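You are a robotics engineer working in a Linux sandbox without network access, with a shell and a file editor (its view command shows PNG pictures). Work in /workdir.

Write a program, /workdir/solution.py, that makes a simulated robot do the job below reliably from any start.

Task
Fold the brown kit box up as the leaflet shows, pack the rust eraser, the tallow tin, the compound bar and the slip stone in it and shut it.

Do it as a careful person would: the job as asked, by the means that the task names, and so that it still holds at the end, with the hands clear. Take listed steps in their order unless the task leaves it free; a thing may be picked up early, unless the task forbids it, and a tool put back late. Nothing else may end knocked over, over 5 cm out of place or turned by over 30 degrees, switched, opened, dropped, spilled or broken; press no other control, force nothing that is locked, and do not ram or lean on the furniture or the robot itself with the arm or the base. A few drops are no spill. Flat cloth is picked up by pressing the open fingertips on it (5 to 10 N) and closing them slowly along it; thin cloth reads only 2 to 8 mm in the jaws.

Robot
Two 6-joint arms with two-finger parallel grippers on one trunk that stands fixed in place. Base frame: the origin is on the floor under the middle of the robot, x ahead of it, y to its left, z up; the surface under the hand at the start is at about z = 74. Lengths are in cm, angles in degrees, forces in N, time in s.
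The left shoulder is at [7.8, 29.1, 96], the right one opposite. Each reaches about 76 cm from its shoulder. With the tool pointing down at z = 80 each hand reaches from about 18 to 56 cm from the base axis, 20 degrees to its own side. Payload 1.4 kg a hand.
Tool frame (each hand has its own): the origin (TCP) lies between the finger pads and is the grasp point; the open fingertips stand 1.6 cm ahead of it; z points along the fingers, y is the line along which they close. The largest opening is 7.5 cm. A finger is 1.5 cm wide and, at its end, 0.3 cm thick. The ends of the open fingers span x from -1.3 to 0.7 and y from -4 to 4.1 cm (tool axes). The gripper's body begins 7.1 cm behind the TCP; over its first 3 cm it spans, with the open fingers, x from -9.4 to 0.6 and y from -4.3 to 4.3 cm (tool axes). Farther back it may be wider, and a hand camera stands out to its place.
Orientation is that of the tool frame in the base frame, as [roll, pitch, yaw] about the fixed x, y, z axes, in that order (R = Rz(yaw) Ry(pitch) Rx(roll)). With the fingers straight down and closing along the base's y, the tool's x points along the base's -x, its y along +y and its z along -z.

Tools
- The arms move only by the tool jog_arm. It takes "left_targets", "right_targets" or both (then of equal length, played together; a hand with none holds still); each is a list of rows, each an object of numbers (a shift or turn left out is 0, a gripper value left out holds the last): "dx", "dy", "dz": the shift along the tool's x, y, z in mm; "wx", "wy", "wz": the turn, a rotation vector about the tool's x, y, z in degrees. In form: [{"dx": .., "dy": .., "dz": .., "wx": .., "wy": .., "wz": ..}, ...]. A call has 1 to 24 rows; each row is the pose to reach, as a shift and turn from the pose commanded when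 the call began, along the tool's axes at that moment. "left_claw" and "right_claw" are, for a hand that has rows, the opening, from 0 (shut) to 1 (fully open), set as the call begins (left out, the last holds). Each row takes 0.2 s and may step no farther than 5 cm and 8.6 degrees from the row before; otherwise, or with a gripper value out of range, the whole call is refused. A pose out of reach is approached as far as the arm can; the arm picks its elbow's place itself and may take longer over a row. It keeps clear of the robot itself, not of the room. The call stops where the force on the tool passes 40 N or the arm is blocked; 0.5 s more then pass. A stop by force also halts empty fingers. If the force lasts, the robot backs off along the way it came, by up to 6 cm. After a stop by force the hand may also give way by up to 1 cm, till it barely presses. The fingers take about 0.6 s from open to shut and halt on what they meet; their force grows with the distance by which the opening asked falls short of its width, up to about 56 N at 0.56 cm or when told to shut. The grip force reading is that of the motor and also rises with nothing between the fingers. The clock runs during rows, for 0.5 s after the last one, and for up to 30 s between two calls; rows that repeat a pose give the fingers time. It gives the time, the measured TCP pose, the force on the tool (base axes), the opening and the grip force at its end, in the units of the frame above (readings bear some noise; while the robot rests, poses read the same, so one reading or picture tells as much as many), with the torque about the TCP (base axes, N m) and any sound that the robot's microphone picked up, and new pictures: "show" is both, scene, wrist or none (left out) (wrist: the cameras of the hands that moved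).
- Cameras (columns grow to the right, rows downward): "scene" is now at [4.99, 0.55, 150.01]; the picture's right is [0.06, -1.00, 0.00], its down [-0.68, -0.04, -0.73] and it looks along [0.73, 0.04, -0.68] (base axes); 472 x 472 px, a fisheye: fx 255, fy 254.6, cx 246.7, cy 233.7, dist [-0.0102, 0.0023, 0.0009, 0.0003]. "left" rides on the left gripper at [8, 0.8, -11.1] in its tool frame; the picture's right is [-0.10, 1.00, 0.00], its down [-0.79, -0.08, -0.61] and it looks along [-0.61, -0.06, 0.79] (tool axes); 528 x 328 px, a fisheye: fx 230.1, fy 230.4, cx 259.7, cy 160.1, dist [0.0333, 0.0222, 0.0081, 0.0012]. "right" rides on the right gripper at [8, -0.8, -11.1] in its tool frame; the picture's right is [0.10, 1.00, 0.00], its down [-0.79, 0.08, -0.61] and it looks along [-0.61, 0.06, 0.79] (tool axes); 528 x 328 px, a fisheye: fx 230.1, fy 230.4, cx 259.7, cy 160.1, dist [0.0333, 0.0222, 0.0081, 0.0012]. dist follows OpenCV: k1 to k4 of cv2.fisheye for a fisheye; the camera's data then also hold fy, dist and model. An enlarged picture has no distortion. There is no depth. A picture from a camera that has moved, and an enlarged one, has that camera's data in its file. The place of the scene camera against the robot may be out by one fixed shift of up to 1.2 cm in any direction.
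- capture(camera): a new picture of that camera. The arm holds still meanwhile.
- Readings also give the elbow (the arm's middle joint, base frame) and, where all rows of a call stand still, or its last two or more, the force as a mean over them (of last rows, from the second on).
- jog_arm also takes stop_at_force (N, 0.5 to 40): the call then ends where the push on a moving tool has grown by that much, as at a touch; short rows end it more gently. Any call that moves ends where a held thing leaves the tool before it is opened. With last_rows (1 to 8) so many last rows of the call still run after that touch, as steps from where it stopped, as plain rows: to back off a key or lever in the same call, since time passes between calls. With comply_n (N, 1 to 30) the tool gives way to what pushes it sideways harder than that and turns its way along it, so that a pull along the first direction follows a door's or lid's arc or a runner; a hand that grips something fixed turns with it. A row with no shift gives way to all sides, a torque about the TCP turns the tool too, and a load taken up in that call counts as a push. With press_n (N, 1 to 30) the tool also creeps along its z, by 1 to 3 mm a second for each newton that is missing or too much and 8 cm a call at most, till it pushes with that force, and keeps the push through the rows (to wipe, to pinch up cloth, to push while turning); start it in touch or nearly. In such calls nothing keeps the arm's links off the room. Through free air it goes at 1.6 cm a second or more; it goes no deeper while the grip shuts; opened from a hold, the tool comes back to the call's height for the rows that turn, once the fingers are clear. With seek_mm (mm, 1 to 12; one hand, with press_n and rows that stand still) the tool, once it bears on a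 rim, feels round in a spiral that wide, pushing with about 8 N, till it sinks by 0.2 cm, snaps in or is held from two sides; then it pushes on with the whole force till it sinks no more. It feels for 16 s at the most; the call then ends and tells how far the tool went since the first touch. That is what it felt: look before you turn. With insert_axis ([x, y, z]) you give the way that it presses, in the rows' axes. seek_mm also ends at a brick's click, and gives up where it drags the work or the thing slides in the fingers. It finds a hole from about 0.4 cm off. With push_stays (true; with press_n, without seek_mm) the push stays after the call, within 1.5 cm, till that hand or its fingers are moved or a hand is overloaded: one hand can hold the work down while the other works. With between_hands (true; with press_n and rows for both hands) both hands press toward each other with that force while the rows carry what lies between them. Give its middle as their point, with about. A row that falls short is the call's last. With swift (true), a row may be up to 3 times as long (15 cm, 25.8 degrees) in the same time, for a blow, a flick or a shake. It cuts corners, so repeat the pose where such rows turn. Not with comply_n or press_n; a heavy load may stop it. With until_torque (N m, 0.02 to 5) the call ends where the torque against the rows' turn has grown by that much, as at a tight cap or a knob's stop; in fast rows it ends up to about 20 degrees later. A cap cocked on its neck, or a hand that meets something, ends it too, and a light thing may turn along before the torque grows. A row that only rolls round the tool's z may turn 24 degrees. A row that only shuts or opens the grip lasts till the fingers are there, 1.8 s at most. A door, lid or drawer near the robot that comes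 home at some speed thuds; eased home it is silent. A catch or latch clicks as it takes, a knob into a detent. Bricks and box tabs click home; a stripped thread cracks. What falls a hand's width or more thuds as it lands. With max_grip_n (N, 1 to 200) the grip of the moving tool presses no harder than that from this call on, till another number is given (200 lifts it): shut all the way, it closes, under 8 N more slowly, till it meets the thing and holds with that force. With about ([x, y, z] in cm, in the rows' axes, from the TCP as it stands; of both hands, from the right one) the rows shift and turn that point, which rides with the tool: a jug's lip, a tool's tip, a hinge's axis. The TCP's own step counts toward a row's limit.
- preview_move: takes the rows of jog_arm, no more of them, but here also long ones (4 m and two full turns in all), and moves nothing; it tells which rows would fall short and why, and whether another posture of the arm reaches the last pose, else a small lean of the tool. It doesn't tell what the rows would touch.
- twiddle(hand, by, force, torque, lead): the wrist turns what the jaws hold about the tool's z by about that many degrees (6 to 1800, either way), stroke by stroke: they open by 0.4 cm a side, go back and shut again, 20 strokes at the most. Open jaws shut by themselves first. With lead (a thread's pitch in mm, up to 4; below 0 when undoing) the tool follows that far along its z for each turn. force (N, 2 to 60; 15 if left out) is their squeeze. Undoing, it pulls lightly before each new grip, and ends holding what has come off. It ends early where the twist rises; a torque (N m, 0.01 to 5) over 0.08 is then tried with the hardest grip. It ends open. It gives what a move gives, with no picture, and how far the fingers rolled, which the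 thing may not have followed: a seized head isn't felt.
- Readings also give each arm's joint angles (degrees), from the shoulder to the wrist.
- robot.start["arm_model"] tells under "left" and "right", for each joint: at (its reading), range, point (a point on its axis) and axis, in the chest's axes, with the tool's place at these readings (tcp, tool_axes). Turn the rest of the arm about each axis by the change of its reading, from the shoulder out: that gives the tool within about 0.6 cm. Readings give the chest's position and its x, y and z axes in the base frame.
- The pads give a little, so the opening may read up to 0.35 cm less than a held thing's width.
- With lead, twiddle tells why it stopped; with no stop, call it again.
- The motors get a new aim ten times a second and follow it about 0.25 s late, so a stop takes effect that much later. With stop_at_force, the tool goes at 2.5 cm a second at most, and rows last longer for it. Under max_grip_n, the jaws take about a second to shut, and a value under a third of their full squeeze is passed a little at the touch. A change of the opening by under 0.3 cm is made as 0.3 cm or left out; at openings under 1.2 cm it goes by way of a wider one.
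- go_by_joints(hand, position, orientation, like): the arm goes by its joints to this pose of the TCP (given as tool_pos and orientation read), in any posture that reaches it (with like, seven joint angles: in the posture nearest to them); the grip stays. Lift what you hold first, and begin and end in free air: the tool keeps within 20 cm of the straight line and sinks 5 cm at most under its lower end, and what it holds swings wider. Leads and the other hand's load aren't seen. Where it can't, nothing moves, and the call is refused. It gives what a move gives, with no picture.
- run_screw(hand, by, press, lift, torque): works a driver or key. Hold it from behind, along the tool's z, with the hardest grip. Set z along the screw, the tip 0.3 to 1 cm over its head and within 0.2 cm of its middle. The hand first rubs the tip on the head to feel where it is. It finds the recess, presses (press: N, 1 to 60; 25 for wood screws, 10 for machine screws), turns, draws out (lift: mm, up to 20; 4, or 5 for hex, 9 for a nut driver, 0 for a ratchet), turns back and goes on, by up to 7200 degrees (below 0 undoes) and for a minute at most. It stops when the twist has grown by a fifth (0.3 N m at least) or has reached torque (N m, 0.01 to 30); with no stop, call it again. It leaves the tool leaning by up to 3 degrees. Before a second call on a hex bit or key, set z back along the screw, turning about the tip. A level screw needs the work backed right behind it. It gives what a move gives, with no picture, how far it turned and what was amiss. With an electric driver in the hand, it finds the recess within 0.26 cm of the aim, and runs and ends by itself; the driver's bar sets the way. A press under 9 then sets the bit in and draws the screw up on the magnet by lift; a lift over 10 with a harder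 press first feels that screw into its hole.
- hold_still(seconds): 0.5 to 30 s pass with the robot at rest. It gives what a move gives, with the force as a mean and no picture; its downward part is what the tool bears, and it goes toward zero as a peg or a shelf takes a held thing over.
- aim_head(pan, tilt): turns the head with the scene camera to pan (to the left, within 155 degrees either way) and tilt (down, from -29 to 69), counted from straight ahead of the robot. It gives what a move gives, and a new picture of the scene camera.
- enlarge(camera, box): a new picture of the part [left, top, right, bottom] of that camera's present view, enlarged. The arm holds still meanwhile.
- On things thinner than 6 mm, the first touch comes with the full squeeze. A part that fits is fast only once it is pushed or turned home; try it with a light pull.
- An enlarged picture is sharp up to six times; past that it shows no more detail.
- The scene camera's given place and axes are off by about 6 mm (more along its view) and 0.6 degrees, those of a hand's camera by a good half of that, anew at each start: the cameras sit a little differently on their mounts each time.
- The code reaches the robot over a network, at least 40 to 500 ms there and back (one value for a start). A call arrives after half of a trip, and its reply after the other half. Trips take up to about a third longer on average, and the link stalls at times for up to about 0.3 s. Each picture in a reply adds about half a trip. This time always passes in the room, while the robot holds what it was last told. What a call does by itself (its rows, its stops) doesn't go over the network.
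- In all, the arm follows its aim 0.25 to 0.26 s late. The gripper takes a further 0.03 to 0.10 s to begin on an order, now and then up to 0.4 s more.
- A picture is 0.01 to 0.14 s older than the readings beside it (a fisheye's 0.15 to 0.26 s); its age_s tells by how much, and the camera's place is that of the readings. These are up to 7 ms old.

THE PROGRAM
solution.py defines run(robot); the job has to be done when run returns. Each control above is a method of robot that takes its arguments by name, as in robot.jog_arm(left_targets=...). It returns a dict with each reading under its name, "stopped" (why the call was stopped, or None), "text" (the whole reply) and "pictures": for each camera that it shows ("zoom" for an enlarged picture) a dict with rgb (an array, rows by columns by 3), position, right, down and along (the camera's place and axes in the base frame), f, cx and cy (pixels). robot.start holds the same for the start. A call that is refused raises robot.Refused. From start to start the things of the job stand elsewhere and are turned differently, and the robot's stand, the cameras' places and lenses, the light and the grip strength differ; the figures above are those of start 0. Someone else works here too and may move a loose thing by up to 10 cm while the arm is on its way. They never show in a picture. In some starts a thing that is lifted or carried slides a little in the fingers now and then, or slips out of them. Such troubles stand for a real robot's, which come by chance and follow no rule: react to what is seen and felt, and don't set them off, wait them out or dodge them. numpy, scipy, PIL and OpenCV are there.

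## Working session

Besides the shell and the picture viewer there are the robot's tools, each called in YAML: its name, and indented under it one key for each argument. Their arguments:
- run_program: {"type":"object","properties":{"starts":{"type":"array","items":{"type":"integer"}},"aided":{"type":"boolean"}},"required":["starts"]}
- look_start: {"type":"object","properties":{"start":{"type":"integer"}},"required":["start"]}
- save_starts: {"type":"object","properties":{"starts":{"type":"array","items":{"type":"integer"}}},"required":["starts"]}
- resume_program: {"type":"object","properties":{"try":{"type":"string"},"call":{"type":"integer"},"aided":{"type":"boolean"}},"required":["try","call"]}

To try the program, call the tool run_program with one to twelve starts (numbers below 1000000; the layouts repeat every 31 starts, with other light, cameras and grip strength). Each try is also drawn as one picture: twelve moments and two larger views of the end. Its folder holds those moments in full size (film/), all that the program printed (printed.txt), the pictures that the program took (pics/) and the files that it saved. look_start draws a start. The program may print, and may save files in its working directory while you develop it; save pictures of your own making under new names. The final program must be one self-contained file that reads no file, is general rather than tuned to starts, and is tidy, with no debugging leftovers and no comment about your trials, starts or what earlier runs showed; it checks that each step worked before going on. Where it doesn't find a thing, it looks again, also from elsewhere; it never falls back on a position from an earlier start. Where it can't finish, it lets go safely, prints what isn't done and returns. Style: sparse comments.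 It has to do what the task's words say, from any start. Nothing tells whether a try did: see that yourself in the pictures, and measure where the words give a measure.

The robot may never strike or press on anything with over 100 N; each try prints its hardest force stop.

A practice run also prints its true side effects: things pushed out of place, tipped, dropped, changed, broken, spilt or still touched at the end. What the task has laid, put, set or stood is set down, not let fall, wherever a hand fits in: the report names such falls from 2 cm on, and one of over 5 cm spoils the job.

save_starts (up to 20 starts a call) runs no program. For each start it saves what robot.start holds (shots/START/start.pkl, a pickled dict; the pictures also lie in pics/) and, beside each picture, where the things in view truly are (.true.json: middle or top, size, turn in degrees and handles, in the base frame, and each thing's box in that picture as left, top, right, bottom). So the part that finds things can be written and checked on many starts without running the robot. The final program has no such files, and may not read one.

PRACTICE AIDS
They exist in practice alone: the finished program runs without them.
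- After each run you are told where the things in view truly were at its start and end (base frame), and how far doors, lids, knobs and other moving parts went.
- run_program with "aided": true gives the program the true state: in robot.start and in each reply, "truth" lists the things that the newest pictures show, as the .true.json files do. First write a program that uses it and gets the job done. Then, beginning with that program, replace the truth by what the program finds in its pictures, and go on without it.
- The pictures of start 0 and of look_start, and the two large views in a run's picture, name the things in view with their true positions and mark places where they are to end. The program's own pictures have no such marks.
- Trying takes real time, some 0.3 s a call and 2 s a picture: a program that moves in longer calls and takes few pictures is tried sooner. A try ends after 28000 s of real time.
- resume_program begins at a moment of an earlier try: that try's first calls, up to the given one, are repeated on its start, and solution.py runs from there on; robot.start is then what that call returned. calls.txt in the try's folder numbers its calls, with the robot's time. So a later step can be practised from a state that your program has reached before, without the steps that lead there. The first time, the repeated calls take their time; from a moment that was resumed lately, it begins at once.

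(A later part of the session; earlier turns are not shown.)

run_program:
  starts: [800,801,802,803,804,805,806,807,808,809,810,811]

```text
start 800: the program ran to its end; ended at 1222 s after 526 calls; force stops 0; side effects: none; picture: runs/096_start800/film.png
truly, at the start (base frame, cm): brown kit box middle [33.9, -11.9, 74.1], turned -4.0 degrees; rust eraser middle [28.8, 32.3, 75.0], turned -171.0 degrees; brown kit box inside top [33.9, -11.7, 74.3], turned -4.0 degrees; tallow tin middle [36.3, -45.4, 75.0], turned 103.0 degrees; compound bar middle [40.2, 27.5, 75.0], turned 61.0 degrees; slip stone middle [51.4, -51.2, 74.9], turned 0.0 degrees; brown kit box wall top middle [32.8, -26.3, 74.1], turned to -0.0 degrees (shut 90.0, open 0.0); brown kit box inner wall middle [32.5, -29.4, 74.1], turned to -0.0 degrees (shut 90.0, open 0.0); brown kit box front wall middle [33.0, -23.3, 74.1], turned to -0.0 degrees (shut 90.0, open 0.0); brown kit box left front ear middle [20.6, -22.1, 74.1], turned to -0.0 degrees (shut 90.0, open 0.0); brown kit box right front ear middle [45.4, -24.0, 74.1], turned to -0.0 degrees (shut 90.0, open 0.0); brown kit box left side middle [21.5, -10.9, 74.1], turned to 0.0 degrees (shut 90.0, open 0.0); post cap middle [31.7, 60.0, 74.8], turned -90.0 degrees; post cap middle [26.5, 60.0, 74.8], turned -90.0 degrees; post cap middle [36.9, 60.0, 74.8], turned -90.0 degrees; brown kit box lid flap middle [36.4, 20.8, 74.1], turned to 0.0 degrees (shut 90.0, open 0.0)
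truly, at the end (base frame, cm): brown kit box middle [40.3, -5.3, 74.1], turned -1.0 degrees; compound bar middle [35.9, -1.5, 75.3], turned 0.0 degrees; brown kit box wall top middle [40.2, -13.7, 79.7], turned to 80.3 degrees (shut 90.0, open 0.0); brown kit box front wall middle [40.2, -14.0, 76.9], turned to 89.6 degrees (shut 90.0, open 0.0); post cap middle [31.7, 60.0, 74.8], turned -90.0 degrees; brown kit box inner wall middle [40.2, -13.3, 77.1], turned to 98.8 degrees (shut 90.0, open 0.0); post cap middle [26.5, 60.0, 74.8], turned -90.0 degrees; brown kit box lid flap middle [40.2, -12.8, 76.7], turned to 85.4 degrees (shut 90.0, open 0.0); post cap middle [36.9, 60.0, 74.8], turned -90.0 degrees; post cap middle [42.1, 60.0, 74.8], turned -90.0 degrees; brown kit box left side middle [30.7, -5.2, 76.9], turned to 89.7 degrees (shut 90.0, open 0.0); light puck middle [48.5, 60.0, 75.4], turned -90.0 degrees; brown kit box left lid wing middle [31.4, -4.8, 77.2], turned to 96.6 degrees (shut 90.0, open 0.0); brown kit box lid middle [40.3, -4.6, 79.3], turned to 94.4 degrees (shut 90.0, open 0.0); brown kit box left back ear middle [33.7, 3.1, 76.9], turned to 89.8 degrees (shut 90.0, open 0.0); brown kit box back wall middle [40.5, 3.4, 76.9], turned to 87.9 degrees (shut 90.0, open 0.0)
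truly, parts that move: brown kit box wall top turns from 90 (shut) to 0 (open) degrees: -0 at the start, -0 to 98.3 on the way, 80.3 at the end; brown kit box inner wall turns from 90 (shut) to 0 (open) degrees: -0 at the start, -0 to 110 on the way, 98.8 at the end; brown kit box front wall turns from 90 (shut) to 0 (open) degrees: -0 at the start, -0.1 to 90.8 on the way, 89.6 at the end; brown kit box left front ear turns from 90 (shut) to 0 (open) degrees: -0 at the start, -67.8 to 168.2 on the way, 89.6 at the end; brown kit box right front ear turns from 90 (shut) to 0 (open) degrees: -0 at the start, -29 to 166.2 on the way, 89.6 at the end; brown kit box left side turns from 90 (shut) to 0 (open) degrees: 0 at the start, 0 to 157.8 on the way, 89.7 at the end; brown kit box lid flap turns from 90 (shut) to 0 (open) degrees: 0 at the start, -0.1 to 113.4 on the way, 85.4 at the end; brown kit box lid turns from 90 (shut) to 0 (open) degrees: 0 at the start, -0.6 to 94.4 on the way, 94.4 at the end
The box is folded, packed and shut.

start 801: the program ran to its end; ended at 1255 s after 518 calls; force stops 0; side effects: none; picture: runs/096_start801/film.png
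truly, at the start (base frame, cm): brown kit box middle [37.5, -7.8, 74.1], turned -32.0 degrees; rust eraser middle [41.1, 34.7, 75.0], turned 1.0 degrees; brown kit box inside top [37.6, -7.7, 74.3], turned -32.0 degrees; tallow tin middle [31.9, -45.1, 75.0], turned -99.0 degrees; compound bar middle [29.2, 34.5, 75.0], turned 48.0 degrees; slip stone middle [43.5, -35.4, 74.9], turned 177.0 degrees; brown kit box left back ear middle [32.9, 8.3, 74.1], turned to 0.0 degrees (shut 90.0, open 0.0); brown kit box left lid wing middle [39.8, 17.4, 74.1], turned to 0.0 degrees (shut 90.0, open 0.0); brown kit box front wall middle [31.5, -17.5, 74.1], turned to -0.0 degrees (shut 90.0, open 0.0); brown kit box wall top middle [29.8, -20.2, 74.1], turned to -0.0 degrees (shut 90.0, open 0.0); brown kit box left side middle [26.9, -1.3, 74.1], turned to 0.0 degrees (shut 90.0, open 0.0); brown kit box inner wall middle [28.2, -22.7, 74.1], turned to -0.0 degrees (shut 90.0, open 0.0); brown kit box back wall middle [43.5, 1.9, 74.1], turned to -0.0 degrees (shut 90.0, open 0.0); brown kit box left front ear middle [21.0, -10.8, 74.1], turned to -0.0 degrees (shut 90.0, open 0.0); brown kit box lid middle [49.3, 11.1, 74.1], turned to 0.0 degrees (shut 90.0, open 0.0); brown kit box right front ear middle [42.1, -23.9, 74.1], turned to -0.0 degrees (shut 90.0, open 0.0)
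truly, at the end (base frame, cm): brown kit box middle [40.8, -6.2, 74.1], turned 1.0 degrees; compound bar middle [36.5, -2.8, 75.3], turned 2.0 degrees; brown kit box wall top middle [41.0, -14.6, 79.7], turned to 80.8 degrees (shut 90.0, open 0.0); brown kit box front wall middle [41.0, -14.9, 76.9], turned to 89.6 degrees (shut 90.0, open 0.0); brown kit box inner wall middle [41.0, -14.2, 77.1], turned to 98.4 degrees (shut 90.0, open 0.0); brown kit box lid flap middle [41.0, -13.7, 76.7], turned to 85.4 degrees (shut 90.0, open 0.0); brown kit box left side middle [31.1, -6.4, 76.9], turned to 89.7 degrees (shut 90.0, open 0.0); brown kit box left lid wing middle [31.8, -6.0, 77.2], turned to 97.2 degrees (shut 90.0, open 0.0); brown kit box lid middle [40.8, -5.5, 79.3], turned to 94.4 degrees (shut 90.0, open 0.0); post cap middle [31.7, 70.0, 74.8], turned -90.0 degrees; post cap middle [26.5, 70.0, 74.8], turned -90.0 degrees; post cap middle [36.9, 70.0, 74.8], turned -90.0 degrees; brown kit box left back ear middle [33.9, 2.0, 76.9], turned to 89.8 degrees (shut 90.0, open 0.0); brown kit box back wall middle [40.6, 2.5, 76.9], turned to 87.9 degrees (shut 90.0, open 0.0); post cap middle [42.1, 70.0, 74.8], turned -90.0 degrees; brown kit box right lid wing middle [49.7, -5.6, 77.2], turned to 98.1 degrees (shut 90.0, open 0.0)
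truly, parts that move: brown kit box left back ear turns from 90 (shut) to 0 (open) degrees: 0 at the start, -55.5 to 167.4 on the way, 89.8 at the end; brown kit box left lid wing turns from 90 (shut) to 0 (open) degrees: 0 at the start, 0 to 170.2 on the way, 97.2 at the end; brown kit box front wall turns from 90 (shut) to 0 (open) degrees: -0 at the start, -0.1 to 90.6 on the way, 89.6 at the end; brown kit box wall top turns from 90 (shut) to 0 (open) degrees: -0 at the start, -0 to 97.9 on the way, 80.8 at the end; brown kit box left side turns from 90 (shut) to 0 (open) degrees: 0 at the start, 0 to 154.1 on the way, 89.7 at the end; brown kit box inner wall turns from 90 (shut) to 0 (open) degrees: -0 at the start, -0 to 109.7 on the way, 98.4 at the end; brown kit box back wall turns from 90 (shut) to 0 (open) degrees: -0 at the start, -4.6 to 90.4 on the way, 87.9 at the end; brown kit box left front ear turns from 90 (shut) to 0 (open) degrees: -0 at the start, -55.6 to 166.8 on the way, 89.6 at the end
The box is folded, packed and shut.

start 802: the program ran to its end; ended at 1091 s after 497 calls; force stops 0; side effects: none; picture: runs/096_start802/film.png
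truly, at the start (base frame, cm): brown kit box middle [43.5, -4.0, 74.1], turned -6.0 degrees; rust eraser middle [52.1, 22.5, 75.3], turned -93.0 degrees; brown kit box inside top [43.5, -3.9, 74.3], turned -6.0 degrees; tallow tin middle [25.5, -39.5, 75.0], turned 29.0 degrees; compound bar middle [43.0, 28.9, 75.3], turned -134.0 degrees; slip stone middle [48.4, -50.9, 74.9], turned 94.0 degrees; brown kit box left front ear middle [29.9, -13.9, 74.1], turned to -0.0 degrees (shut 90.0, open 0.0); brown kit box inner wall middle [41.6, -21.5, 74.1], turned to 0.0 degrees (shut 90.0, open 0.0); brown kit box wall top middle [41.9, -18.5, 74.1], turned to 0.0 degrees (shut 90.0, open 0.0); brown kit box front wall middle [42.2, -15.4, 74.1], turned to -0.0 degrees (shut 90.0, open 0.0); post cap middle [36.9, 65.0, 74.8], turned -90.0 degrees; post cap middle [31.7, 65.0, 74.8], turned -90.0 degrees; post cap middle [42.1, 65.0, 74.8], turned -90.0 degrees; post cap middle [26.5, 65.0, 74.8], turned -90.0 degrees; brown kit box left side middle [31.2, -2.7, 74.1], turned to -0.0 degrees (shut 90.0, open 0.0); light puck middle [48.5, 65.0, 75.4], turned -90.0 degrees
truly, at the end (base frame, cm): brown kit box middle [42.1, -5.6, 74.1], turned -2.0 degrees; compound bar middle [38.0, -2.2, 75.3], turned 178.0 degrees; brown kit box wall top middle [41.8, -13.9, 79.7], turned to 81.1 degrees (shut 90.0, open 0.0); brown kit box front wall middle [41.7, -14.3, 76.9], turned to 89.6 degrees (shut 90.0, open 0.0); brown kit box inner wall middle [41.8, -13.6, 77.0], turned to 98.1 degrees (shut 90.0, open 0.0); brown kit box lid flap middle [41.8, -13.1, 76.7], turned to 85.4 degrees (shut 90.0, open 0.0); post cap middle [31.7, 65.0, 74.8], turned -90.0 degrees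; post cap middle [26.5, 65.0, 74.8], turned -90.0 degrees; post cap middle [36.9, 65.0, 74.8], turned -90.0 degrees; brown kit box left side middle [32.5, -5.2, 76.9], turned to 89.7 degrees (shut 90.0, open 0.0); brown kit box left lid wing middle [33.1, -4.8, 77.2], turned to 93.4 degrees (shut 90.0, open 0.0); post cap middle [42.1, 65.0, 74.8], turned -90.0 degrees; brown kit box lid middle [42.1, -4.9, 79.3], turned to 94.5 degrees (shut 90.0, open 0.0); light puck middle [48.5, 65.0, 75.4], turned -90.0 degrees; brown kit box left back ear middle [35.8, 3.0, 76.9], turned to 89.5 degrees (shut 90.0, open 0.0); brown kit box right lid wing middle [51.1, -5.5, 77.2], turned to 97.1 degrees (shut 90.0, open 0.0)
truly, parts that move: brown kit box left front ear turns from 90 (shut) to 0 (open) degrees: -0 at the start, -70.8 to 166 on the way, 89.6 at the end; brown kit box inner wall turns from 90 (shut) to 0 (open) degrees: 0 at the start, 0 to 106.9 on the way, 98.1 at the end; brown kit box wall top turns from 90 (shut) to 0 (open) degrees: 0 at the start, 0 to 98 on the way, 81.1 at the end; brown kit box front wall turns from 90 (shut) to 0 (open) degrees: -0 at the start, -0 to 90.6 on the way, 89.6 at the end; brown kit box left side turns from 90 (shut) to 0 (open) degrees: -0 at the start, -0 to 158.6 on the way, 89.7 at the end; brown kit box left lid wing turns from 90 (shut) to 0 (open) degrees: 0 at the start, 0 to 165.9 on the way, 93.4 at the end; brown kit box lid flap turns from 90 (shut) to 0 (open) degrees: -0 at the start, -0.1 to 115.5 on the way, 85.4 at the end; brown kit box lid turns from 90 (shut) to 0 (open) degrees: -0 at the start, -0.6 to 94.5 on the way, 94.5 at the end
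The box is folded, packed and shut.

start 803: the program ran to its end; ended at 1128 s after 536 calls; force stops 0; side effects: none; picture: runs/096_start803/film.png
truly, at the start (base frame, cm): brown kit box middle [52.6, -15.2, 74.1], turned 24.0 degrees; rust eraser middle [41.6, 19.1, 75.3], turned 62.0 degrees; brown kit box inside top [52.5, -15.1, 74.3], turned 24.0 degrees; tallow tin middle [49.4, -44.9, 75.0], turned -136.0 degrees; compound bar middle [55.7, 22.3, 75.0], turned -145.0 degrees; slip stone middle [59.7, -44.0, 74.9], turned 101.0 degrees; brown kit box left lid wing middle [32.9, 0.7, 74.2], turned to 0.0 degrees (shut 90.0, open 0.0); brown kit box left back ear middle [36.6, -10.1, 74.1], turned to 0.0 degrees (shut 90.0, open 0.0); brown kit box lid middle [43.3, 5.1, 74.2], turned to 0.0 degrees (shut 90.0, open 0.0); brown kit box lid flap middle [39.0, 14.6, 74.1], turned to -0.0 degrees (shut 90.0, open 0.0); brown kit box back wall middle [47.9, -4.8, 74.1], turned to 0.0 degrees (shut 90.0, open 0.0); brown kit box left side middle [41.3, -20.4, 74.1], turned to -0.0 degrees (shut 90.0, open 0.0); brown kit box right lid wing middle [53.5, 10.1, 74.2], turned to 0.0 degrees (shut 90.0, open 0.0); brown kit box right back ear middle [59.2, 0.2, 74.1], turned to 0.0 degrees (shut 90.0, open 0.0); brown kit box left front ear middle [46.0, -30.6, 74.1], turned to -0.0 degrees (shut 90.0, open 0.0); brown kit box right side middle [63.9, -10.1, 74.1], turned to 0.0 degrees (shut 90.0, open 0.0)
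truly, at the end (base frame, cm): brown kit box middle [42.0, -6.1, 74.1], turned 0.0 degrees; compound bar middle [37.8, -2.8, 75.3], turned -180.0 degrees; brown kit box wall top middle [42.0, -14.4, 79.7], turned to 80.3 degrees (shut 90.0, open 0.0); brown kit box front wall middle [42.0, -14.8, 76.9], turned to 89.6 degrees (shut 90.0, open 0.0); brown kit box inner wall middle [42.0, -14.0, 77.1], turned to 98.8 degrees (shut 90.0, open 0.0); brown kit box lid flap middle [42.0, -13.6, 76.7], turned to 85.7 degrees (shut 90.0, open 0.0); post cap middle [41.5, 60.0, 74.8], turned -90.0 degrees; brown kit box left side middle [32.3, -6.1, 76.9], turned to 89.7 degrees (shut 90.0, open 0.0); post cap middle [46.7, 60.0, 74.8], turned -90.0 degrees; brown kit box left lid wing middle [33.0, -5.7, 77.2], turned to 96.0 degrees (shut 90.0, open 0.0); brown kit box lid middle [42.0, -5.4, 79.3], turned to 94.1 degrees (shut 90.0, open 0.0); post cap middle [51.9, 60.0, 74.8], turned -90.0 degrees; brown kit box left back ear middle [35.2, 2.2, 76.9], turned to 90.2 degrees (shut 90.0, open 0.0); brown kit box back wall middle [41.9, 2.7, 76.9], turned to 88.2 degrees (shut 90.0, open 0.0); brown kit box right lid wing middle [50.9, -5.6, 77.2], turned to 98.2 degrees (shut 90.0, open 0.0); post cap middle [57.1, 60.0, 74.8], turned -90.0 degrees
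truly, parts that move: brown kit box left lid wing turns from 90 (shut) to 0 (open) degrees: 0 at the start, -0.3 to 169.7 on the way, 96 at the end; brown kit box left back ear turns from 90 (shut) to 0 (open) degrees: 0 at the start, -72.3 to 168.8 on the way, 90.2 at the end; brown kit box lid turns from 90 (shut) to 0 (open) degrees: 0 at the start, -0.6 to 94.1 on the way, 94.1 at the end; brown kit box lid flap turns from 90 (shut) to 0 (open) degrees: -0 at the start, -0.1 to 118.1 on the way, 85.7 at the end; brown kit box back wall turns from 90 (shut) to 0 (open) degrees: 0 at the start, -3.2 to 90.4 on the way, 88.2 at the end; brown kit box left side turns from 90 (shut) to 0 (open) degrees: -0 at the start, -1.2 to 159.1 on the way, 89.7 at the end; brown kit box right lid wing turns from 90 (shut) to 0 (open) degrees: 0 at the start, 0 to 172 on the way, 98.2 at the end; brown kit box right back ear turns from 90 (shut) to 0 (open) degrees: 0 at the start, -23.8 to 167 on the way, 90.3 at the end
The box is folded, packed and shut.

start 804: the program ran to its end; ended at 1314 s after 569 calls; force stops 0; side effects: none; picture: runs/096_start804/film.png
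truly, at the start (base frame, cm): brown kit box middle [38.2, -14.3, 74.1], turned 32.0 degrees; rust eraser middle [37.6, 27.3, 75.0], turned -55.0 degrees; brown kit box inside top [38.1, -14.2, 74.3], turned 32.0 degrees; tallow tin middle [32.2, -41.1, 75.0], turned 58.0 degrees; compound bar middle [62.9, 21.1, 75.0], turned 163.0 degrees; slip stone middle [51.4, -46.4, 74.9], turned -139.0 degrees; brown kit box right lid wing middle [36.0, 11.0, 74.1], turned to 0.0 degrees (shut 90.0, open 0.0); brown kit box lid middle [26.5, 4.7, 74.1], turned to 0.0 degrees (shut 90.0, open 0.0); brown kit box back wall middle [32.2, -4.6, 74.1], turned to -0.0 degrees (shut 90.0, open 0.0); brown kit box right back ear middle [42.8, 1.8, 74.1], turned to 0.0 degrees (shut 90.0, open 0.0); brown kit box lid flap middle [21.0, 13.6, 74.1], turned to 0.0 degrees (shut 90.0, open 0.0); brown kit box left side middle [27.6, -20.8, 74.1], turned to 0.0 degrees (shut 90.0, open 0.0); brown kit box left lid wing middle [16.6, -0.9, 74.1], turned to 0.0 degrees (shut 90.0, open 0.0); brown kit box left back ear middle [21.7, -11.2, 74.1], turned to 0.0 degrees (shut 90.0, open 0.0); brown kit box left front ear middle [33.5, -30.4, 74.1], turned to -0.0 degrees (shut 90.0, open 0.0); brown kit box right side middle [48.7, -7.8, 74.1], turned to -0.0 degrees (shut 90.0, open 0.0)
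truly, at the end (base frame, cm): brown kit box middle [41.7, -7.2, 74.1], turned 1.0 degrees; compound bar middle [37.5, -4.0, 75.3], turned -178.0 degrees; brown kit box wall top middle [41.9, -15.5, 79.7], turned to 80.2 degrees (shut 90.0, open 0.0); brown kit box front wall middle [42.0, -15.8, 76.9], turned to 89.6 degrees (shut 90.0, open 0.0); brown kit box inner wall middle [41.9, -15.1, 77.1], turned to 99.0 degrees (shut 90.0, open 0.0); brown kit box lid flap middle [41.9, -14.7, 76.7], turned to 85.4 degrees (shut 90.0, open 0.0); brown kit box left side middle [32.1, -7.4, 76.9], turned to 89.7 degrees (shut 90.0, open 0.0); brown kit box left lid wing middle [32.7, -7.0, 77.2], turned to 94.1 degrees (shut 90.0, open 0.0); post cap middle [36.7, 65.0, 74.8], turned -90.0 degrees; brown kit box lid middle [41.7, -6.5, 79.3], turned to 94.5 degrees (shut 90.0, open 0.0); post cap middle [41.9, 65.0, 74.8], turned -90.0 degrees; post cap middle [47.1, 65.0, 74.8], turned -90.0 degrees; brown kit box left back ear middle [34.8, 1.0, 76.9], turned to 89.5 degrees (shut 90.0, open 0.0); brown kit box back wall middle [41.5, 1.6, 76.9], turned to 87.9 degrees (shut 90.0, open 0.0); brown kit box right lid wing middle [50.7, -6.5, 77.2], turned to 96.7 degrees (shut 90.0, open 0.0); brown kit box right side middle [51.4, -6.9, 76.9], turned to 89.7 degrees (shut 90.0, open 0.0)
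truly, parts that move: brown kit box right lid wing turns from 90 (shut) to 0 (open) degrees: 0 at the start, 0 to 170.7 on the way, 96.7 at the end; brown kit box lid turns from 90 (shut) to 0 (open) degrees: 0 at the start, -0.5 to 94.5 on the way, 94.5 at the end; brown kit box back wall turns from 90 (shut) to 0 (open) degrees: -0 at the start, -3.7 to 90.4 on the way, 87.9 at the end; brown kit box right back ear turns from 90 (shut) to 0 (open) degrees: 0 at the start, -18.7 to 164.1 on the way, 89.5 at the end; brown kit box lid flap turns from 90 (shut) to 0 (open) degrees: 0 at the start, -0.1 to 115.4 on the way, 85.4 at the end; brown kit box left side turns from 90 (shut) to 0 (open) degrees: 0 at the start, -0.1 to 157.9 on the way, 89.7 at the end; brown kit box left lid wing turns from 90 (shut) to 0 (open) degrees: 0 at the start, 0 to 165.5 on the way, 94.1 at the end; brown kit box left back ear turns from 90 (shut) to 0 (open) degrees: 0 at the start, -68.1 to 166.9 on the way, 89.5 at the end
The box is folded, packed and shut.

start 805: the program ran to its end; ended at 1123 s after 525 calls; force stops 0; side effects: none; picture: runs/096_start805/film.png
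truly, at the start (base frame, cm): brown kit box middle [50.0, 5.9, 74.1], turned -10.0 degrees; rust eraser middle [47.2, 43.5, 75.0], turned 58.0 degrees; brown kit box inside top [50.1, 6.0, 74.3], turned -10.0 degrees; tallow tin middle [37.1, -22.5, 75.0], turned -158.0 degrees; compound bar middle [33.5, 35.7, 75.0], turned 156.0 degrees; slip stone middle [45.2, -30.7, 74.9], turned -178.0 degrees; brown kit box left back ear middle [39.7, 19.1, 74.1], turned to 0.0 degrees (shut 90.0, open 0.0); brown kit box left front ear middle [35.9, -3.1, 74.1], turned to -0.0 degrees (shut 90.0, open 0.0); brown kit box left side middle [37.8, 8.0, 74.1], turned to 0.0 degrees (shut 90.0, open 0.0); brown kit box left lid wing middle [42.7, 30.1, 74.1], turned to 0.0 degrees (shut 90.0, open 0.0); brown kit box inner wall middle [47.1, -11.4, 74.1], turned to -0.0 degrees (shut 90.0, open 0.0); brown kit box wall top middle [47.6, -8.5, 74.1], turned to -0.0 degrees (shut 90.0, open 0.0); brown kit box front wall middle [48.1, -5.4, 74.1], turned to -0.0 degrees (shut 90.0, open 0.0); brown kit box back wall middle [52.0, 17.1, 74.1], turned to -0.0 degrees (shut 90.0, open 0.0); brown kit box lid middle [53.8, 27.9, 74.1], turned to 0.0 degrees (shut 90.0, open 0.0); brown kit box right front ear middle [60.3, -7.3, 74.1], turned to -0.0 degrees (shut 90.0, open 0.0)
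truly, at the end (base frame, cm): brown kit box middle [43.8, -4.8, 74.1], turned 0.0 degrees; compound bar middle [39.8, -1.3, 75.3], turned 179.0 degrees; brown kit box wall top middle [43.7, -13.2, 79.7], turned to 80.7 degrees (shut 90.0, open 0.0); brown kit box front wall middle [43.7, -13.5, 76.9], turned to 89.6 degrees (shut 90.0, open 0.0); brown kit box inner wall middle [43.7, -12.8, 77.1], turned to 98.5 degrees (shut 90.0, open 0.0); brown kit box lid flap middle [43.7, -12.4, 76.7], turned to 85.4 degrees (shut 90.0, open 0.0); brown kit box left side middle [34.1, -4.8, 76.9], turned to 89.7 degrees (shut 90.0, open 0.0); brown kit box left lid wing middle [34.7, -4.4, 77.2], turned to 93.9 degrees (shut 90.0, open 0.0); brown kit box lid middle [43.8, -4.1, 79.3], turned to 94.5 degrees (shut 90.0, open 0.0); brown kit box left back ear middle [37.1, 3.5, 76.9], turned to 89.5 degrees (shut 90.0, open 0.0); brown kit box back wall middle [43.8, 3.9, 76.9], turned to 87.9 degrees (shut 90.0, open 0.0); brown kit box right lid wing middle [52.7, -4.4, 77.2], turned to 97.0 degrees (shut 90.0, open 0.0); brown kit box right side middle [53.4, -4.9, 76.9], turned to 89.7 degrees (shut 90.0, open 0.0); post cap middle [36.5, 75.0, 74.8], turned -90.0 degrees
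truly, parts that move: brown kit box left back ear turns from 90 (shut) to 0 (open) degrees: 0 at the start, -37 to 168.3 on the way, 89.5 at the end; brown kit box left front ear turns from 90 (shut) to 0 (open) degrees: -0 at the start, -37 to 167 on the way, 89.6 at the end; brown kit box left side turns from 90 (shut) to 0 (open) degrees: 0 at the start, 0 to 149 on the way, 89.7 at the end; brown kit box left lid wing turns from 90 (shut) to 0 (open) degrees: 0 at the start, 0 to 166.6 on the way, 93.9 at the end; brown kit box inner wall turns from 90 (shut) to 0 (open) degrees: -0 at the start, -0 to 108.1 on the way, 98.5 at the end; brown kit box wall top turns from 90 (shut) to 0 (open) degrees: -0 at the start, -0 to 97.9 on the way, 80.7 at the end; brown kit box front wall turns from 90 (shut) to 0 (open) degrees: -0 at the start, -0.1 to 90.5 on the way, 89.6 at the end; brown kit box back wall turns from 90 (shut) to 0 (open) degrees: -0 at the start, -4.3 to 90.5 on the way, 87.9 at the end
The box is folded, packed and shut.

start 806: the program ran to its end; ended at 1162 s after 496 calls; force stops 0; side effects: none; picture: runs/096_start806/film.png
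truly, at the start (base frame, cm): brown kit box middle [46.4, 2.5, 74.1], turned -3.0 degrees; rust eraser middle [40.8, 32.9, 75.3], turned -51.0 degrees; brown kit box inside top [46.5, 2.7, 74.3], turned -3.0 degrees; tallow tin middle [44.9, -46.7, 75.0], turned -155.0 degrees; compound bar middle [56.7, 34.5, 75.3], turned 19.0 degrees; slip stone middle [48.6, -35.4, 74.9], turned -125.0 degrees; brown kit box left front ear middle [33.4, -8.0, 74.1], turned to 0.0 degrees (shut 90.0, open 0.0); brown kit box left back ear middle [34.7, 14.4, 74.1], turned to 0.0 degrees (shut 90.0, open 0.0); brown kit box inner wall middle [45.5, -15.0, 74.1], turned to 0.0 degrees (shut 90.0, open 0.0); brown kit box wall top middle [45.6, -12.0, 74.1], turned to 0.0 degrees (shut 90.0, open 0.0); brown kit box left side middle [34.0, 3.2, 74.1], turned to 0.0 degrees (shut 90.0, open 0.0); brown kit box front wall middle [45.8, -8.9, 74.1], turned to -0.0 degrees (shut 90.0, open 0.0); brown kit box left lid wing middle [36.4, 25.8, 74.1], turned to 0.0 degrees (shut 90.0, open 0.0); brown kit box back wall middle [47.1, 13.9, 74.1], turned to 0.0 degrees (shut 90.0, open 0.0); brown kit box lid middle [47.7, 24.8, 74.1], turned to -0.0 degrees (shut 90.0, open 0.0); brown kit box right front ear middle [58.2, -9.4, 74.1], turned to -0.0 degrees (shut 90.0, open 0.0)
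truly, at the end (base frame, cm): brown kit box middle [39.5, -6.8, 74.1], turned -1.0 degrees; compound bar middle [35.2, -3.2, 75.3], turned -2.0 degrees; brown kit box wall top middle [39.3, -15.1, 79.7], turned to 80.6 degrees (shut 90.0, open 0.0); brown kit box front wall middle [39.3, -15.5, 76.9], turned to 89.6 degrees (shut 90.0, open 0.0); brown kit box inner wall middle [39.3, -14.7, 77.1], turned to 98.6 degrees (shut 90.0, open 0.0); brown kit box lid flap middle [39.4, -14.3, 76.7], turned to 85.4 degrees (shut 90.0, open 0.0); brown kit box left side middle [29.9, -6.6, 76.9], turned to 89.7 degrees (shut 90.0, open 0.0); brown kit box left lid wing middle [30.5, -6.1, 77.2], turned to 94.4 degrees (shut 90.0, open 0.0); brown kit box lid middle [39.5, -6.1, 79.3], turned to 94.5 degrees (shut 90.0, open 0.0); brown kit box left back ear middle [33.0, 1.7, 76.9], turned to 89.5 degrees (shut 90.0, open 0.0); post cap middle [36.5, 70.0, 74.8], turned -90.0 degrees; brown kit box back wall middle [39.7, 2.0, 76.9], turned to 87.9 degrees (shut 90.0, open 0.0); brown kit box right lid wing middle [48.5, -6.5, 77.2], turned to 97.4 degrees (shut 90.0, open 0.0); brown kit box right side middle [49.2, -7.0, 76.9], turned to 89.7 degrees (shut 90.0, open 0.0); post cap middle [41.7, 70.0, 74.8], turned -90.0 degrees
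truly, parts that move: brown kit box left front ear turns from 90 (shut) to 0 (open) degrees: 0 at the start, -36.8 to 169.6 on the way, 89.6 at the end; brown kit box left back ear turns from 90 (shut) to 0 (open) degrees: 0 at the start, -36.7 to 166.1 on the way, 89.5 at the end; brown kit box inner wall turns from 90 (shut) to 0 (open) degrees: 0 at the start, 0 to 108.4 on the way, 98.6 at the end; brown kit box wall top turns from 90 (shut) to 0 (open) degrees: 0 at the start, 0 to 98 on the way, 80.6 at the end; brown kit box left side turns from 90 (shut) to 0 (open) degrees: 0 at the start, -0.2 to 149 on the way, 89.7 at the end; brown kit box front wall turns from 90 (shut) to 0 (open) degrees: -0 at the start, -0.2 to 90.6 on the way, 89.6 at the end; brown kit box left lid wing turns from 90 (shut) to 0 (open) degrees: 0 at the start, 0 to 165.5 on the way, 94.4 at the end; brown kit box back wall turns from 90 (shut) to 0 (open) degrees: 0 at the start, -3.9 to 90.4 on the way, 87.9 at the end
The box is folded, packed and shut.

start 807: the program ran to its end; ended at 1304 s after 577 calls; force stops 0; side effects: none; picture: runs/096_start807/film.png
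truly, at the start (base frame, cm): brown kit box middle [43.0, -5.8, 74.1], turned 5.0 degrees; rust eraser middle [28.8, 29.8, 75.0], turned -16.0 degrees; brown kit box inside top [43.0, -5.7, 74.3], turned 5.0 degrees; tallow tin middle [32.6, -39.8, 75.0], turned 162.0 degrees; compound bar middle [45.7, 39.8, 75.0], turned -84.0 degrees; slip stone middle [56.1, -33.9, 74.9], turned 162.0 degrees; brown kit box left front ear middle [31.7, -18.2, 74.1], turned to -0.0 degrees (shut 90.0, open 0.0); brown kit box front wall middle [44.1, -17.2, 74.1], turned to -0.0 degrees (shut 90.0, open 0.0); brown kit box wall top middle [44.4, -20.3, 74.1], turned to -0.0 degrees (shut 90.0, open 0.0); brown kit box inner wall middle [44.7, -23.3, 74.1], turned to -0.0 degrees (shut 90.0, open 0.0); brown kit box left side middle [30.7, -7.0, 74.1], turned to 0.0 degrees (shut 90.0, open 0.0); brown kit box left lid wing middle [29.6, 15.7, 74.1], turned to 0.0 degrees (shut 90.0, open 0.0); brown kit box left back ear middle [29.6, 4.2, 74.1], turned to 0.0 degrees (shut 90.0, open 0.0); brown kit box lid middle [40.9, 16.4, 74.1], turned to 0.0 degrees (shut 90.0, open 0.0); brown kit box back wall middle [41.9, 5.5, 74.1], turned to -0.0 degrees (shut 90.0, open 0.0); brown kit box right front ear middle [56.4, -15.9, 74.1], turned to -0.0 degrees (shut 90.0, open 0.0)
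truly, at the end (base frame, cm): brown kit box middle [39.4, -7.1, 74.1], turned -3.0 degrees; compound bar middle [35.5, -3.1, 75.3], turned 178.0 degrees; brown kit box wall top middle [38.9, -15.4, 79.7], turned to 81.2 degrees (shut 90.0, open 0.0); brown kit box front wall middle [38.9, -15.7, 76.9], turned to 89.6 degrees (shut 90.0, open 0.0); brown kit box inner wall middle [38.9, -15.0, 77.0], turned to 97.9 degrees (shut 90.0, open 0.0); brown kit box lid flap middle [39.0, -14.6, 76.7], turned to 85.4 degrees (shut 90.0, open 0.0); brown kit box lid middle [39.4, -6.3, 79.3], turned to 94.4 degrees (shut 90.0, open 0.0); brown kit box left side middle [29.8, -6.5, 76.9], turned to 89.7 degrees (shut 90.0, open 0.0); brown kit box left lid wing middle [30.4, -6.1, 77.2], turned to 94.9 degrees (shut 90.0, open 0.0); brown kit box right lid wing middle [48.3, -7.1, 77.2], turned to 97.5 degrees (shut 90.0, open 0.0); brown kit box right side middle [49.1, -7.6, 76.9], turned to 89.7 degrees (shut 90.0, open 0.0); brown kit box left back ear middle [33.2, 1.7, 76.9], turned to 89.7 degrees (shut 90.0, open 0.0); brown kit box back wall middle [39.9, 1.7, 76.9], turned to 87.9 degrees (shut 90.0, open 0.0); post cap middle [47.1, 70.0, 74.8], turned -90.0 degrees
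truly, parts that move: brown kit box left front ear turns from 90 (shut) to 0 (open) degrees: -0 at the start, -45.9 to 168 on the way, 89.6 at the end; brown kit box front wall turns from 90 (shut) to 0 (open) degrees: -0 at the start, -0 to 90.5 on the way, 89.6 at the end; brown kit box wall top turns from 90 (shut) to 0 (open) degrees: -0 at the start, -0 to 98.3 on the way, 81.2 at the end; brown kit box inner wall turns from 90 (shut) to 0 (open) degrees: -0 at the start, -0 to 105.9 on the way, 97.9 at the end; brown kit box left side turns from 90 (shut) to 0 (open) degrees: 0 at the start, 0 to 151.3 on the way, 89.7 at the end; brown kit box left lid wing turns from 90 (shut) to 0 (open) degrees: 0 at the start, 0 to 165.9 on the way, 94.9 at the end; brown kit box left back ear turns from 90 (shut) to 0 (open) degrees: 0 at the start, -45.8 to 169.2 on the way, 89.7 at the end; brown kit box lid turns from 90 (shut) to 0 (open) degrees: 0 at the start, -1 to 94.4 on the way, 94.4 at the end
The box is folded, packed and shut.

start 808: the program ran to its end; ended at 1316 s after 519 calls; force stops 0; side effects: none; picture: runs/096_start808/film.png
truly, at the start (base frame, cm): brown kit box middle [40.7, -2.7, 74.1], turned -10.0 degrees; rust eraser middle [31.3, 44.6, 75.0], turned 45.0 degrees; brown kit box inside top [40.7, -2.5, 74.3], turned -10.0 degrees; tallow tin middle [30.7, -45.3, 75.0], turned -44.0 degrees; compound bar middle [46.0, 32.9, 75.2], turned -159.0 degrees; slip stone middle [33.9, -32.8, 74.9], turned -9.0 degrees; brown kit box wall top middle [38.2, -17.0, 74.1], turned to 0.0 degrees (shut 90.0, open 0.0); brown kit box front wall middle [38.8, -14.0, 74.1], turned to -0.0 degrees (shut 90.0, open 0.0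); brown kit box left lid wing middle [33.4, 21.6, 74.2], turned to 0.0 degrees (shut 90.0, open 0.0); brown kit box inner wall middle [37.7, -20.0, 74.1], turned to 0.0 degrees (shut 90.0, open 0.0); brown kit box left back ear middle [30.4, 10.5, 74.1], turned to 0.0 degrees (shut 90.0, open 0.0); brown kit box lid middle [44.5, 19.3, 74.2], turned to 0.0 degrees (shut 90.0, open 0.0); brown kit box left front ear middle [26.6, -11.7, 74.1], turned to 0.0 degrees (shut 90.0, open 0.0); brown kit box back wall middle [42.7, 8.6, 74.1], turned to -0.0 degrees (shut 90.0, open 0.0); brown kit box right front ear middle [51.0, -15.9, 74.1], turned to -0.0 degrees (shut 90.0, open 0.0); brown kit box lid flap middle [46.3, 29.6, 74.1], turned to -0.0 degrees (shut 90.0, open 0.0)
truly, at the end (base frame, cm): brown kit box middle [40.8, -7.3, 74.1], turned -2.0 degrees; compound bar middle [36.5, -3.8, 75.3], turned 178.0 degrees; brown kit box wall top middle [40.5, -15.6, 79.7], turned to 80.9 degrees (shut 90.0, open 0.0); brown kit box front wall middle [40.5, -16.0, 76.9], turned to 89.6 degrees (shut 90.0, open 0.0); brown kit box inner wall middle [40.5, -15.3, 77.0], turned to 98.3 degrees (shut 90.0, open 0.0); brown kit box lid flap middle [40.5, -14.8, 76.7], turned to 85.4 degrees (shut 90.0, open 0.0); brown kit box left side middle [31.1, -7.0, 76.9], turned to 89.7 degrees (shut 90.0, open 0.0); brown kit box left lid wing middle [31.8, -6.6, 77.2], turned to 96.3 degrees (shut 90.0, open 0.0); brown kit box lid middle [40.8, -6.6, 79.3], turned to 94.4 degrees (shut 90.0, open 0.0); brown kit box left back ear middle [34.3, 1.2, 76.9], turned to 89.5 degrees (shut 90.0, open 0.0); brown kit box back wall middle [41.0, 1.5, 76.9], turned to 87.9 degrees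 (shut 90.0, open 0.0); post cap middle [31.5, 70.0, 74.8], turned -90.0 degrees; brown kit box right lid wing middle [49.7, -7.1, 77.2], turned to 98.4 degrees (shut 90.0, open 0.0); brown kit box right side middle [50.4, -7.6, 76.9], turned to 89.7 degrees (shut 90.0, open 0.0); post cap middle [36.7, 70.0, 74.8], turned -90.0 degrees; post cap middle [41.9, 70.0, 74.8], turned -90.0 degrees
truly, parts that move: brown kit box wall top turns from 90 (shut) to 0 (open) degrees: 0 at the start, 0 to 97.9 on the way, 80.9 at the end; brown kit box front wall turns from 90 (shut) to 0 (open) degrees: -0 at the start, -0 to 90.5 on the way, 89.6 at the end; brown kit box left lid wing turns from 90 (shut) to 0 (open) degrees: 0 at the start, 0 to 167.1 on the way, 96.3 at the end; brown kit box inner wall turns from 90 (shut) to 0 (open) degrees: 0 at the start, 0 to 108.7 on the way, 98.3 at the end; brown kit box left back ear turns from 90 (shut) to 0 (open) degrees: 0 at the start, -56.2 to 167.5 on the way, 89.5 at the end; brown kit box lid turns from 90 (shut) to 0 (open) degrees: 0 at the start, -1 to 94.5 on the way, 94.4 at the end; brown kit box left front ear turns from 90 (shut) to 0 (open) degrees: 0 at the start, -56.2 to 167.8 on the way, 89.6 at the end; brown kit box back wall turns from 90 (shut) to 0 (open) degrees: -0 at the start, -3.3 to 90.4 on the way, 87.9 at the end
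The box is folded, packed and shut.

start 809: the program ran to its end; ended at 1168 s after 514 calls; force stops 0; side effects: none; picture: runs/096_start809/film.png
truly, at the start (base frame, cm): brown kit box middle [44.8, 2.4, 74.2], turned 168.0 degrees; rust eraser middle [45.0, 41.0, 75.0], turned 38.0 degrees; brown kit box inside top [44.8, 2.2, 74.3], turned 168.0 degrees; tallow tin middle [37.8, -39.7, 75.0], turned 72.0 degrees; compound bar middle [36.4, 33.2, 75.0], turned 56.0 degrees; slip stone middle [49.9, -38.8, 74.9], turned 93.0 degrees; brown kit box right front ear middle [35.0, 16.0, 74.2], turned to 0.0 degrees (shut 90.0, open 0.0); brown kit box lid middle [40.3, -19.5, 74.2], turned to 0.1 degrees (shut 90.0, open 0.0); brown kit box right lid wing middle [29.1, -17.5, 74.2], turned to -0.0 degrees (shut 90.0, open 0.0); brown kit box right side middle [32.7, 4.9, 74.2], turned to -0.0 degrees (shut 90.0, open 0.0); brown kit box lid flap middle [38.2, -29.7, 74.1], turned to -0.0 degrees (shut 90.0, open 0.0); brown kit box back wall middle [42.5, -8.8, 74.2], turned to -0.1 degrees (shut 90.0, open 0.0); brown kit box right back ear middle [30.4, -6.1, 74.2], turned to -0.0 degrees (shut 90.0, open 0.0); brown kit box front wall middle [47.2, 13.6, 74.2], turned to 0.0 degrees (shut 90.0, open 0.0); brown kit box left lid wing middle [51.3, -22.1, 74.2], turned to -0.0 degrees (shut 90.0, open 0.0); brown kit box wall top middle [47.8, 16.6, 74.2], turned to -0.0 degrees (shut 90.0, open 0.0)
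truly, at the end (base frame, cm): brown kit box middle [41.0, 5.4, 74.1], turned -178.0 degrees; rust eraser middle [44.7, 8.7, 75.3], turned 3.0 degrees; brown kit box inside top [41.0, 5.2, 74.3], turned -178.0 degrees; tallow tin middle [44.7, 2.1, 75.3], turned 90.0 degrees; compound bar middle [37.0, 8.6, 75.3], turned 2.0 degrees; brown kit box wall top middle [40.8, 13.8, 79.7], turned to 80.6 degrees (shut 90.0, open 0.0); brown kit box right front ear middle [34.1, 13.6, 76.9], turned to 89.6 degrees (shut 90.0, open 0.0); brown kit box front wall middle [40.8, 14.1, 76.9], turned to 89.6 degrees (shut 90.0, open 0.0); brown kit box inner wall middle [40.8, 13.4, 77.1], turned to 98.6 degrees (shut 90.0, open 0.0); brown kit box lid flap middle [40.8, 12.9, 76.7], turned to 85.4 degrees (shut 90.0, open 0.0); brown kit box right side middle [31.4, 5.1, 76.9], turned to 89.7 degrees (shut 90.0, open 0.0); brown kit box right lid wing middle [32.1, 4.7, 77.2], turned to 95.6 degrees (shut 90.0, open 0.0); brown kit box lid middle [41.1, 4.7, 79.3], turned to 94.4 degrees (shut 90.0, open 0.0); brown kit box right back ear middle [34.6, -3.1, 76.9], turned to 89.9 degrees (shut 90.0, open 0.0); brown kit box back wall middle [41.3, -3.3, 76.9], turned to 87.9 degrees (shut 90.0, open 0.0); brown kit box left lid wing middle [50.0, 5.2, 77.2], turned to 97.3 degrees (shut 90.0, open 0.0)
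truly, parts that move: brown kit box right front ear turns from 90 (shut) to 0 (open) degrees: 0 at the start, -52.3 to 166.5 on the way, 89.6 at the end; brown kit box lid turns from 90 (shut) to 0 (open) degrees: 0.1 at the start, -0.7 to 94.4 on the way, 94.4 at the end; brown kit box right lid wing turns from 90 (shut) to 0 (open) degrees: -0 at the start, -0 to 168.8 on the way, 95.6 at the end; brown kit box right side turns from 90 (shut) to 0 (open) degrees: -0 at the start, -0 to 153.2 on the way, 89.7 at the end; brown kit box lid flap turns from 90 (shut) to 0 (open) degrees: -0 at the start, -0.1 to 110.1 on the way, 85.4 at the end; brown kit box back wall turns from 90 (shut) to 0 (open) degrees: -0.1 at the start, -5.2 to 90.5 on the way, 87.9 at the end; brown kit box right back ear turns from 90 (shut) to 0 (open) degrees: -0 at the start, -52.3 to 168.3 on the way, 89.9 at the end; brown kit box front wall turns from 90 (shut) to 0 (open) degrees: 0 at the start, 0 to 90.6 on the way, 89.6 at the end
The box is folded, packed and shut.

start 810: the program ran to its end; ended at 1215 s after 522 calls; force stops 0; side effects: none; picture: runs/096_start810/film.png
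truly, at the start (base frame, cm): brown kit box middle [44.6, 3.7, 74.1], turned -17.0 degrees; rust eraser middle [47.0, 43.9, 75.0], turned 30.0 degrees; brown kit box inside top [44.7, 3.9, 74.3], turned -17.0 degrees; tallow tin middle [57.3, -43.2, 75.0], turned 57.0 degrees; compound bar middle [32.5, 38.0, 75.0], turned 74.0 degrees; slip stone middle [34.4, -35.3, 74.9], turned -86.0 degrees; brown kit box left back ear middle [36.0, 18.1, 74.1], turned to 0.0 degrees (shut 90.0, open 0.0); brown kit box left lid wing middle [40.4, 28.7, 74.1], turned to 0.0 degrees (shut 90.0, open 0.0); brown kit box left side middle [32.7, 7.3, 74.1], turned to 0.0 degrees (shut 90.0, open 0.0); brown kit box back wall middle [48.0, 14.6, 74.1], turned to -0.0 degrees (shut 90.0, open 0.0); brown kit box lid middle [51.1, 25.0, 74.1], turned to 0.0 degrees (shut 90.0, open 0.0); brown kit box left front ear middle [29.5, -3.5, 74.1], turned to -0.0 degrees (shut 90.0, open 0.0); brown kit box inner wall middle [39.5, -13.1, 74.1], turned to -0.0 degrees (shut 90.0, open 0.0); brown kit box wall top middle [40.4, -10.2, 74.1], turned to -0.0 degrees (shut 90.0, open 0.0); brown kit box front wall middle [41.3, -7.2, 74.1], turned to -0.0 degrees (shut 90.0, open 0.0); brown kit box lid flap middle [54.2, 35.0, 74.1], turned to 0.0 degrees (shut 90.0, open 0.0)
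truly, at the end (base frame, cm): brown kit box middle [39.5, -6.5, 74.1], turned -2.0 degrees; compound bar middle [35.6, -2.9, 75.3], turned -1.0 degrees; brown kit box wall top middle [39.3, -14.8, 79.7], turned to 80.3 degrees (shut 90.0, open 0.0); brown kit box front wall middle [39.3, -15.2, 76.9], turned to 89.6 degrees (shut 90.0, open 0.0); brown kit box inner wall middle [39.3, -14.4, 77.1], turned to 98.8 degrees (shut 90.0, open 0.0); brown kit box lid flap middle [39.3, -14.0, 76.7], turned to 85.4 degrees (shut 90.0, open 0.0); brown kit box left side middle [29.9, -6.2, 76.9], turned to 89.7 degrees (shut 90.0, open 0.0); brown kit box lid middle [39.5, -5.8, 79.3], turned to 94.4 degrees (shut 90.0, open 0.0); brown kit box left lid wing middle [30.6, -5.8, 77.2], turned to 97.6 degrees (shut 90.0, open 0.0); brown kit box left back ear middle [33.0, 2.0, 76.9], turned to 89.9 degrees (shut 90.0, open 0.0); brown kit box back wall middle [39.8, 2.3, 76.9], turned to 87.9 degrees (shut 90.0, open 0.0); brown kit box right lid wing middle [48.6, -6.3, 77.2], turned to 94.5 degrees (shut 90.0, open 0.0); brown kit box right side middle [49.2, -6.7, 76.9], turned to 89.7 degrees (shut 90.0, open 0.0); post cap middle [46.9, 70.0, 74.8], turned -90.0 degrees
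truly, parts that move: brown kit box left back ear turns from 90 (shut) to 0 (open) degrees: 0 at the start, -21.4 to 167.5 on the way, 89.9 at the end; brown kit box left lid wing turns from 90 (shut) to 0 (open) degrees: 0 at the start, 0 to 170.9 on the way, 97.6 at the end; brown kit box left side turns from 90 (shut) to 0 (open) degrees: 0 at the start, -1.3 to 144 on the way, 89.7 at the end; brown kit box back wall turns from 90 (shut) to 0 (open) degrees: -0 at the start, -5.7 to 90.5 on the way, 87.9 at the end; brown kit box lid turns from 90 (shut) to 0 (open) degrees: 0 at the start, -0.6 to 94.4 on the way, 94.4 at the end; brown kit box left front ear turns from 90 (shut) to 0 (open) degrees: -0 at the start, -21.5 to 168 on the way, 89.6 at the end; brown kit box inner wall turns from 90 (shut) to 0 (open) degrees: -0 at the start, -0 to 110.2 on the way, 98.8 at the end; brown kit box wall top turns from 90 (shut) to 0 (open) degrees: -0 at the start, -0 to 98.1 on the way, 80.3 at the end
The box is folded, packed and shut.

start 811: the program ran to its end; ended at 1416 s after 631 calls; force stops 0; side effects: none; picture: runs/096_start811/film.png
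truly, at the start (base frame, cm): brown kit box middle [52.1, 3.3, 74.1], turned 23.0 degrees; rust eraser middle [73.7, 44.6, 75.0], turned 52.0 degrees; brown kit box inside top [52.0, 3.5, 74.3], turned 23.0 degrees; tallow tin middle [54.4, -45.9, 75.0], turned 108.0 degrees; compound bar middle [44.1, 33.0, 75.3], turned 144.0 degrees; slip stone middle [68.3, -43.2, 74.9], turned 129.0 degrees; brown kit box left lid wing middle [32.8, 19.8, 74.1], turned to 0.0 degrees (shut 90.0, open 0.0); brown kit box left back ear middle [36.3, 8.8, 74.1], turned to 0.0 degrees (shut 90.0, open 0.0); brown kit box lid middle [43.3, 23.9, 74.1], turned to -0.0 degrees (shut 90.0, open 0.0); brown kit box back wall middle [47.6, 13.9, 74.1], turned to 0.0 degrees (shut 90.0, open 0.0); brown kit box left side middle [40.7, -1.5, 74.1], turned to 0.0 degrees (shut 90.0, open 0.0); brown kit box lid flap middle [39.2, 33.5, 74.1], turned to 0.0 degrees (shut 90.0, open 0.0); brown kit box right lid wing middle [53.6, 28.7, 74.1], turned to 0.0 degrees (shut 90.0, open 0.0); brown kit box right back ear middle [59.1, 18.6, 74.1], turned to 0.0 degrees (shut 90.0, open 0.0); brown kit box left front ear middle [45.1, -11.9, 74.1], turned to 0.0 degrees (shut 90.0, open 0.0); brown kit box right side middle [63.5, 8.2, 74.1], turned to -0.0 degrees (shut 90.0, open 0.0)
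truly, at the end (base frame, cm): brown kit box middle [43.8, -6.3, 74.1], turned -2.0 degrees; compound bar middle [40.0, -2.6, 75.3], turned 178.0 degrees; brown kit box wall top middle [43.5, -14.7, 79.7], turned to 81.4 degrees (shut 90.0, open 0.0); brown kit box front wall middle [43.5, -15.0, 76.9], turned to 89.6 degrees (shut 90.0, open 0.0); brown kit box inner wall middle [43.5, -14.3, 77.0], turned to 97.7 degrees (shut 90.0, open 0.0); brown kit box lid flap middle [43.5, -13.8, 76.7], turned to 85.4 degrees (shut 90.0, open 0.0); brown kit box left side middle [34.2, -5.9, 76.9], turned to 89.7 degrees (shut 90.0, open 0.0); brown kit box left lid wing middle [34.8, -5.5, 77.2], turned to 95.5 degrees (shut 90.0, open 0.0); brown kit box lid middle [43.8, -5.6, 79.3], turned to 94.4 degrees (shut 90.0, open 0.0); brown kit box left back ear middle [37.4, 2.3, 76.9], turned to 89.9 degrees (shut 90.0, open 0.0); brown kit box back wall middle [44.2, 2.4, 76.9], turned to 87.9 degrees (shut 90.0, open 0.0); brown kit box right lid wing middle [52.7, -6.3, 77.2], turned to 98.2 degrees (shut 90.0, open 0.0); brown kit box right side middle [53.5, -6.7, 76.9], turned to 89.7 degrees (shut 90.0, open 0.0); post cap middle [46.5, 70.0, 74.8], turned -90.0 degrees
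truly, parts that move: brown kit box left lid wing turns from 90 (shut) to 0 (open) degrees: 0 at the start, -1.3 to 168.6 on the way, 95.5 at the end; brown kit box left back ear turns from 90 (shut) to 0 (open) degrees: 0 at the start, -30.6 to 167.3 on the way, 89.9 at the end; brown kit box lid turns from 90 (shut) to 0 (open) degrees: -0 at the start, -0.6 to 94.4 on the way, 94.4 at the end; brown kit box back wall turns from 90 (shut) to 0 (open) degrees: 0 at the start, -4.6 to 90.5 on the way, 87.9 at the end; brown kit box left side turns from 90 (shut) to 0 (open) degrees: 0 at the start, -2.5 to 147.5 on the way, 89.7 at the end; brown kit box lid flap turns from 90 (shut) to 0 (open) degrees: 0 at the start, -0.1 to 121.7 on the way, 85.4 at the end; brown kit box right lid wing turns from 90 (shut) to 0 (open) degrees: 0 at the start, 0 to 172 on the way, 98.2 at the end; brown kit box right back ear turns from 90 (shut) to 0 (open) degrees: 0 at the start, -23.4 to 171.7 on the way, 89.9 at the end
The box is folded, packed and shut.
```

```bash
cd /workdir; for r in runs/096_*; do echo "$r: $(cat $r/printed.txt | tr '\n' ' ' | cut -c1-200)"; done
```

```text
runs/096_start800: The box is folded, packed and shut. 
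runs/096_start801: The box is folded, packed and shut. 
runs/096_start802: The box is folded, packed and shut. 
runs/096_start803: The box is folded, packed and shut. 
runs/096_start804: The box is folded, packed and shut. 
runs/096_start805: The box is folded, packed and shut. 
runs/096_start806: The box is folded, packed and shut. 
runs/096_start807: The box is folded, packed and shut. 
runs/096_start808: The box is folded, packed and shut. 
runs/096_start809: The box is folded, packed and shut. 
runs/096_start810: The box is folded, packed and shut. 
runs/096_start811: The box is folded, packed and shut. 
```

```bash
cd /workdir; cat > tools/ends.py <<'E'
import sys,glob,cv2,numpy as np
rows=[]
for r in sorted(glob.glob('/workdir/runs/%s_*'%sys.argv[1])):
    z=sorted(glob.glob(r+'/pics/*_zoom.png'),key=lambda p:int(p.split('/')[-1].split('_')[0]))
    im=np.hstack([cv2.resize(cv2.imread(p),(250,250),interpolation=cv2.INTER_AREA) for p in z[-2:]])
    cv2.putText(im,r.split('start')[-1],(4,18),0,0.6,(255,255,255),2); rows.append(im)
while len(rows)%3: rows.append(rows[0]*0)
cv2.imwrite('/tmp/m.png',np.vstack([np.hstack(rows[i:i+3]) for i in range(0,len(rows),3)]))
E
python3 tools/ends.py 096
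```

```text
(no output)
```

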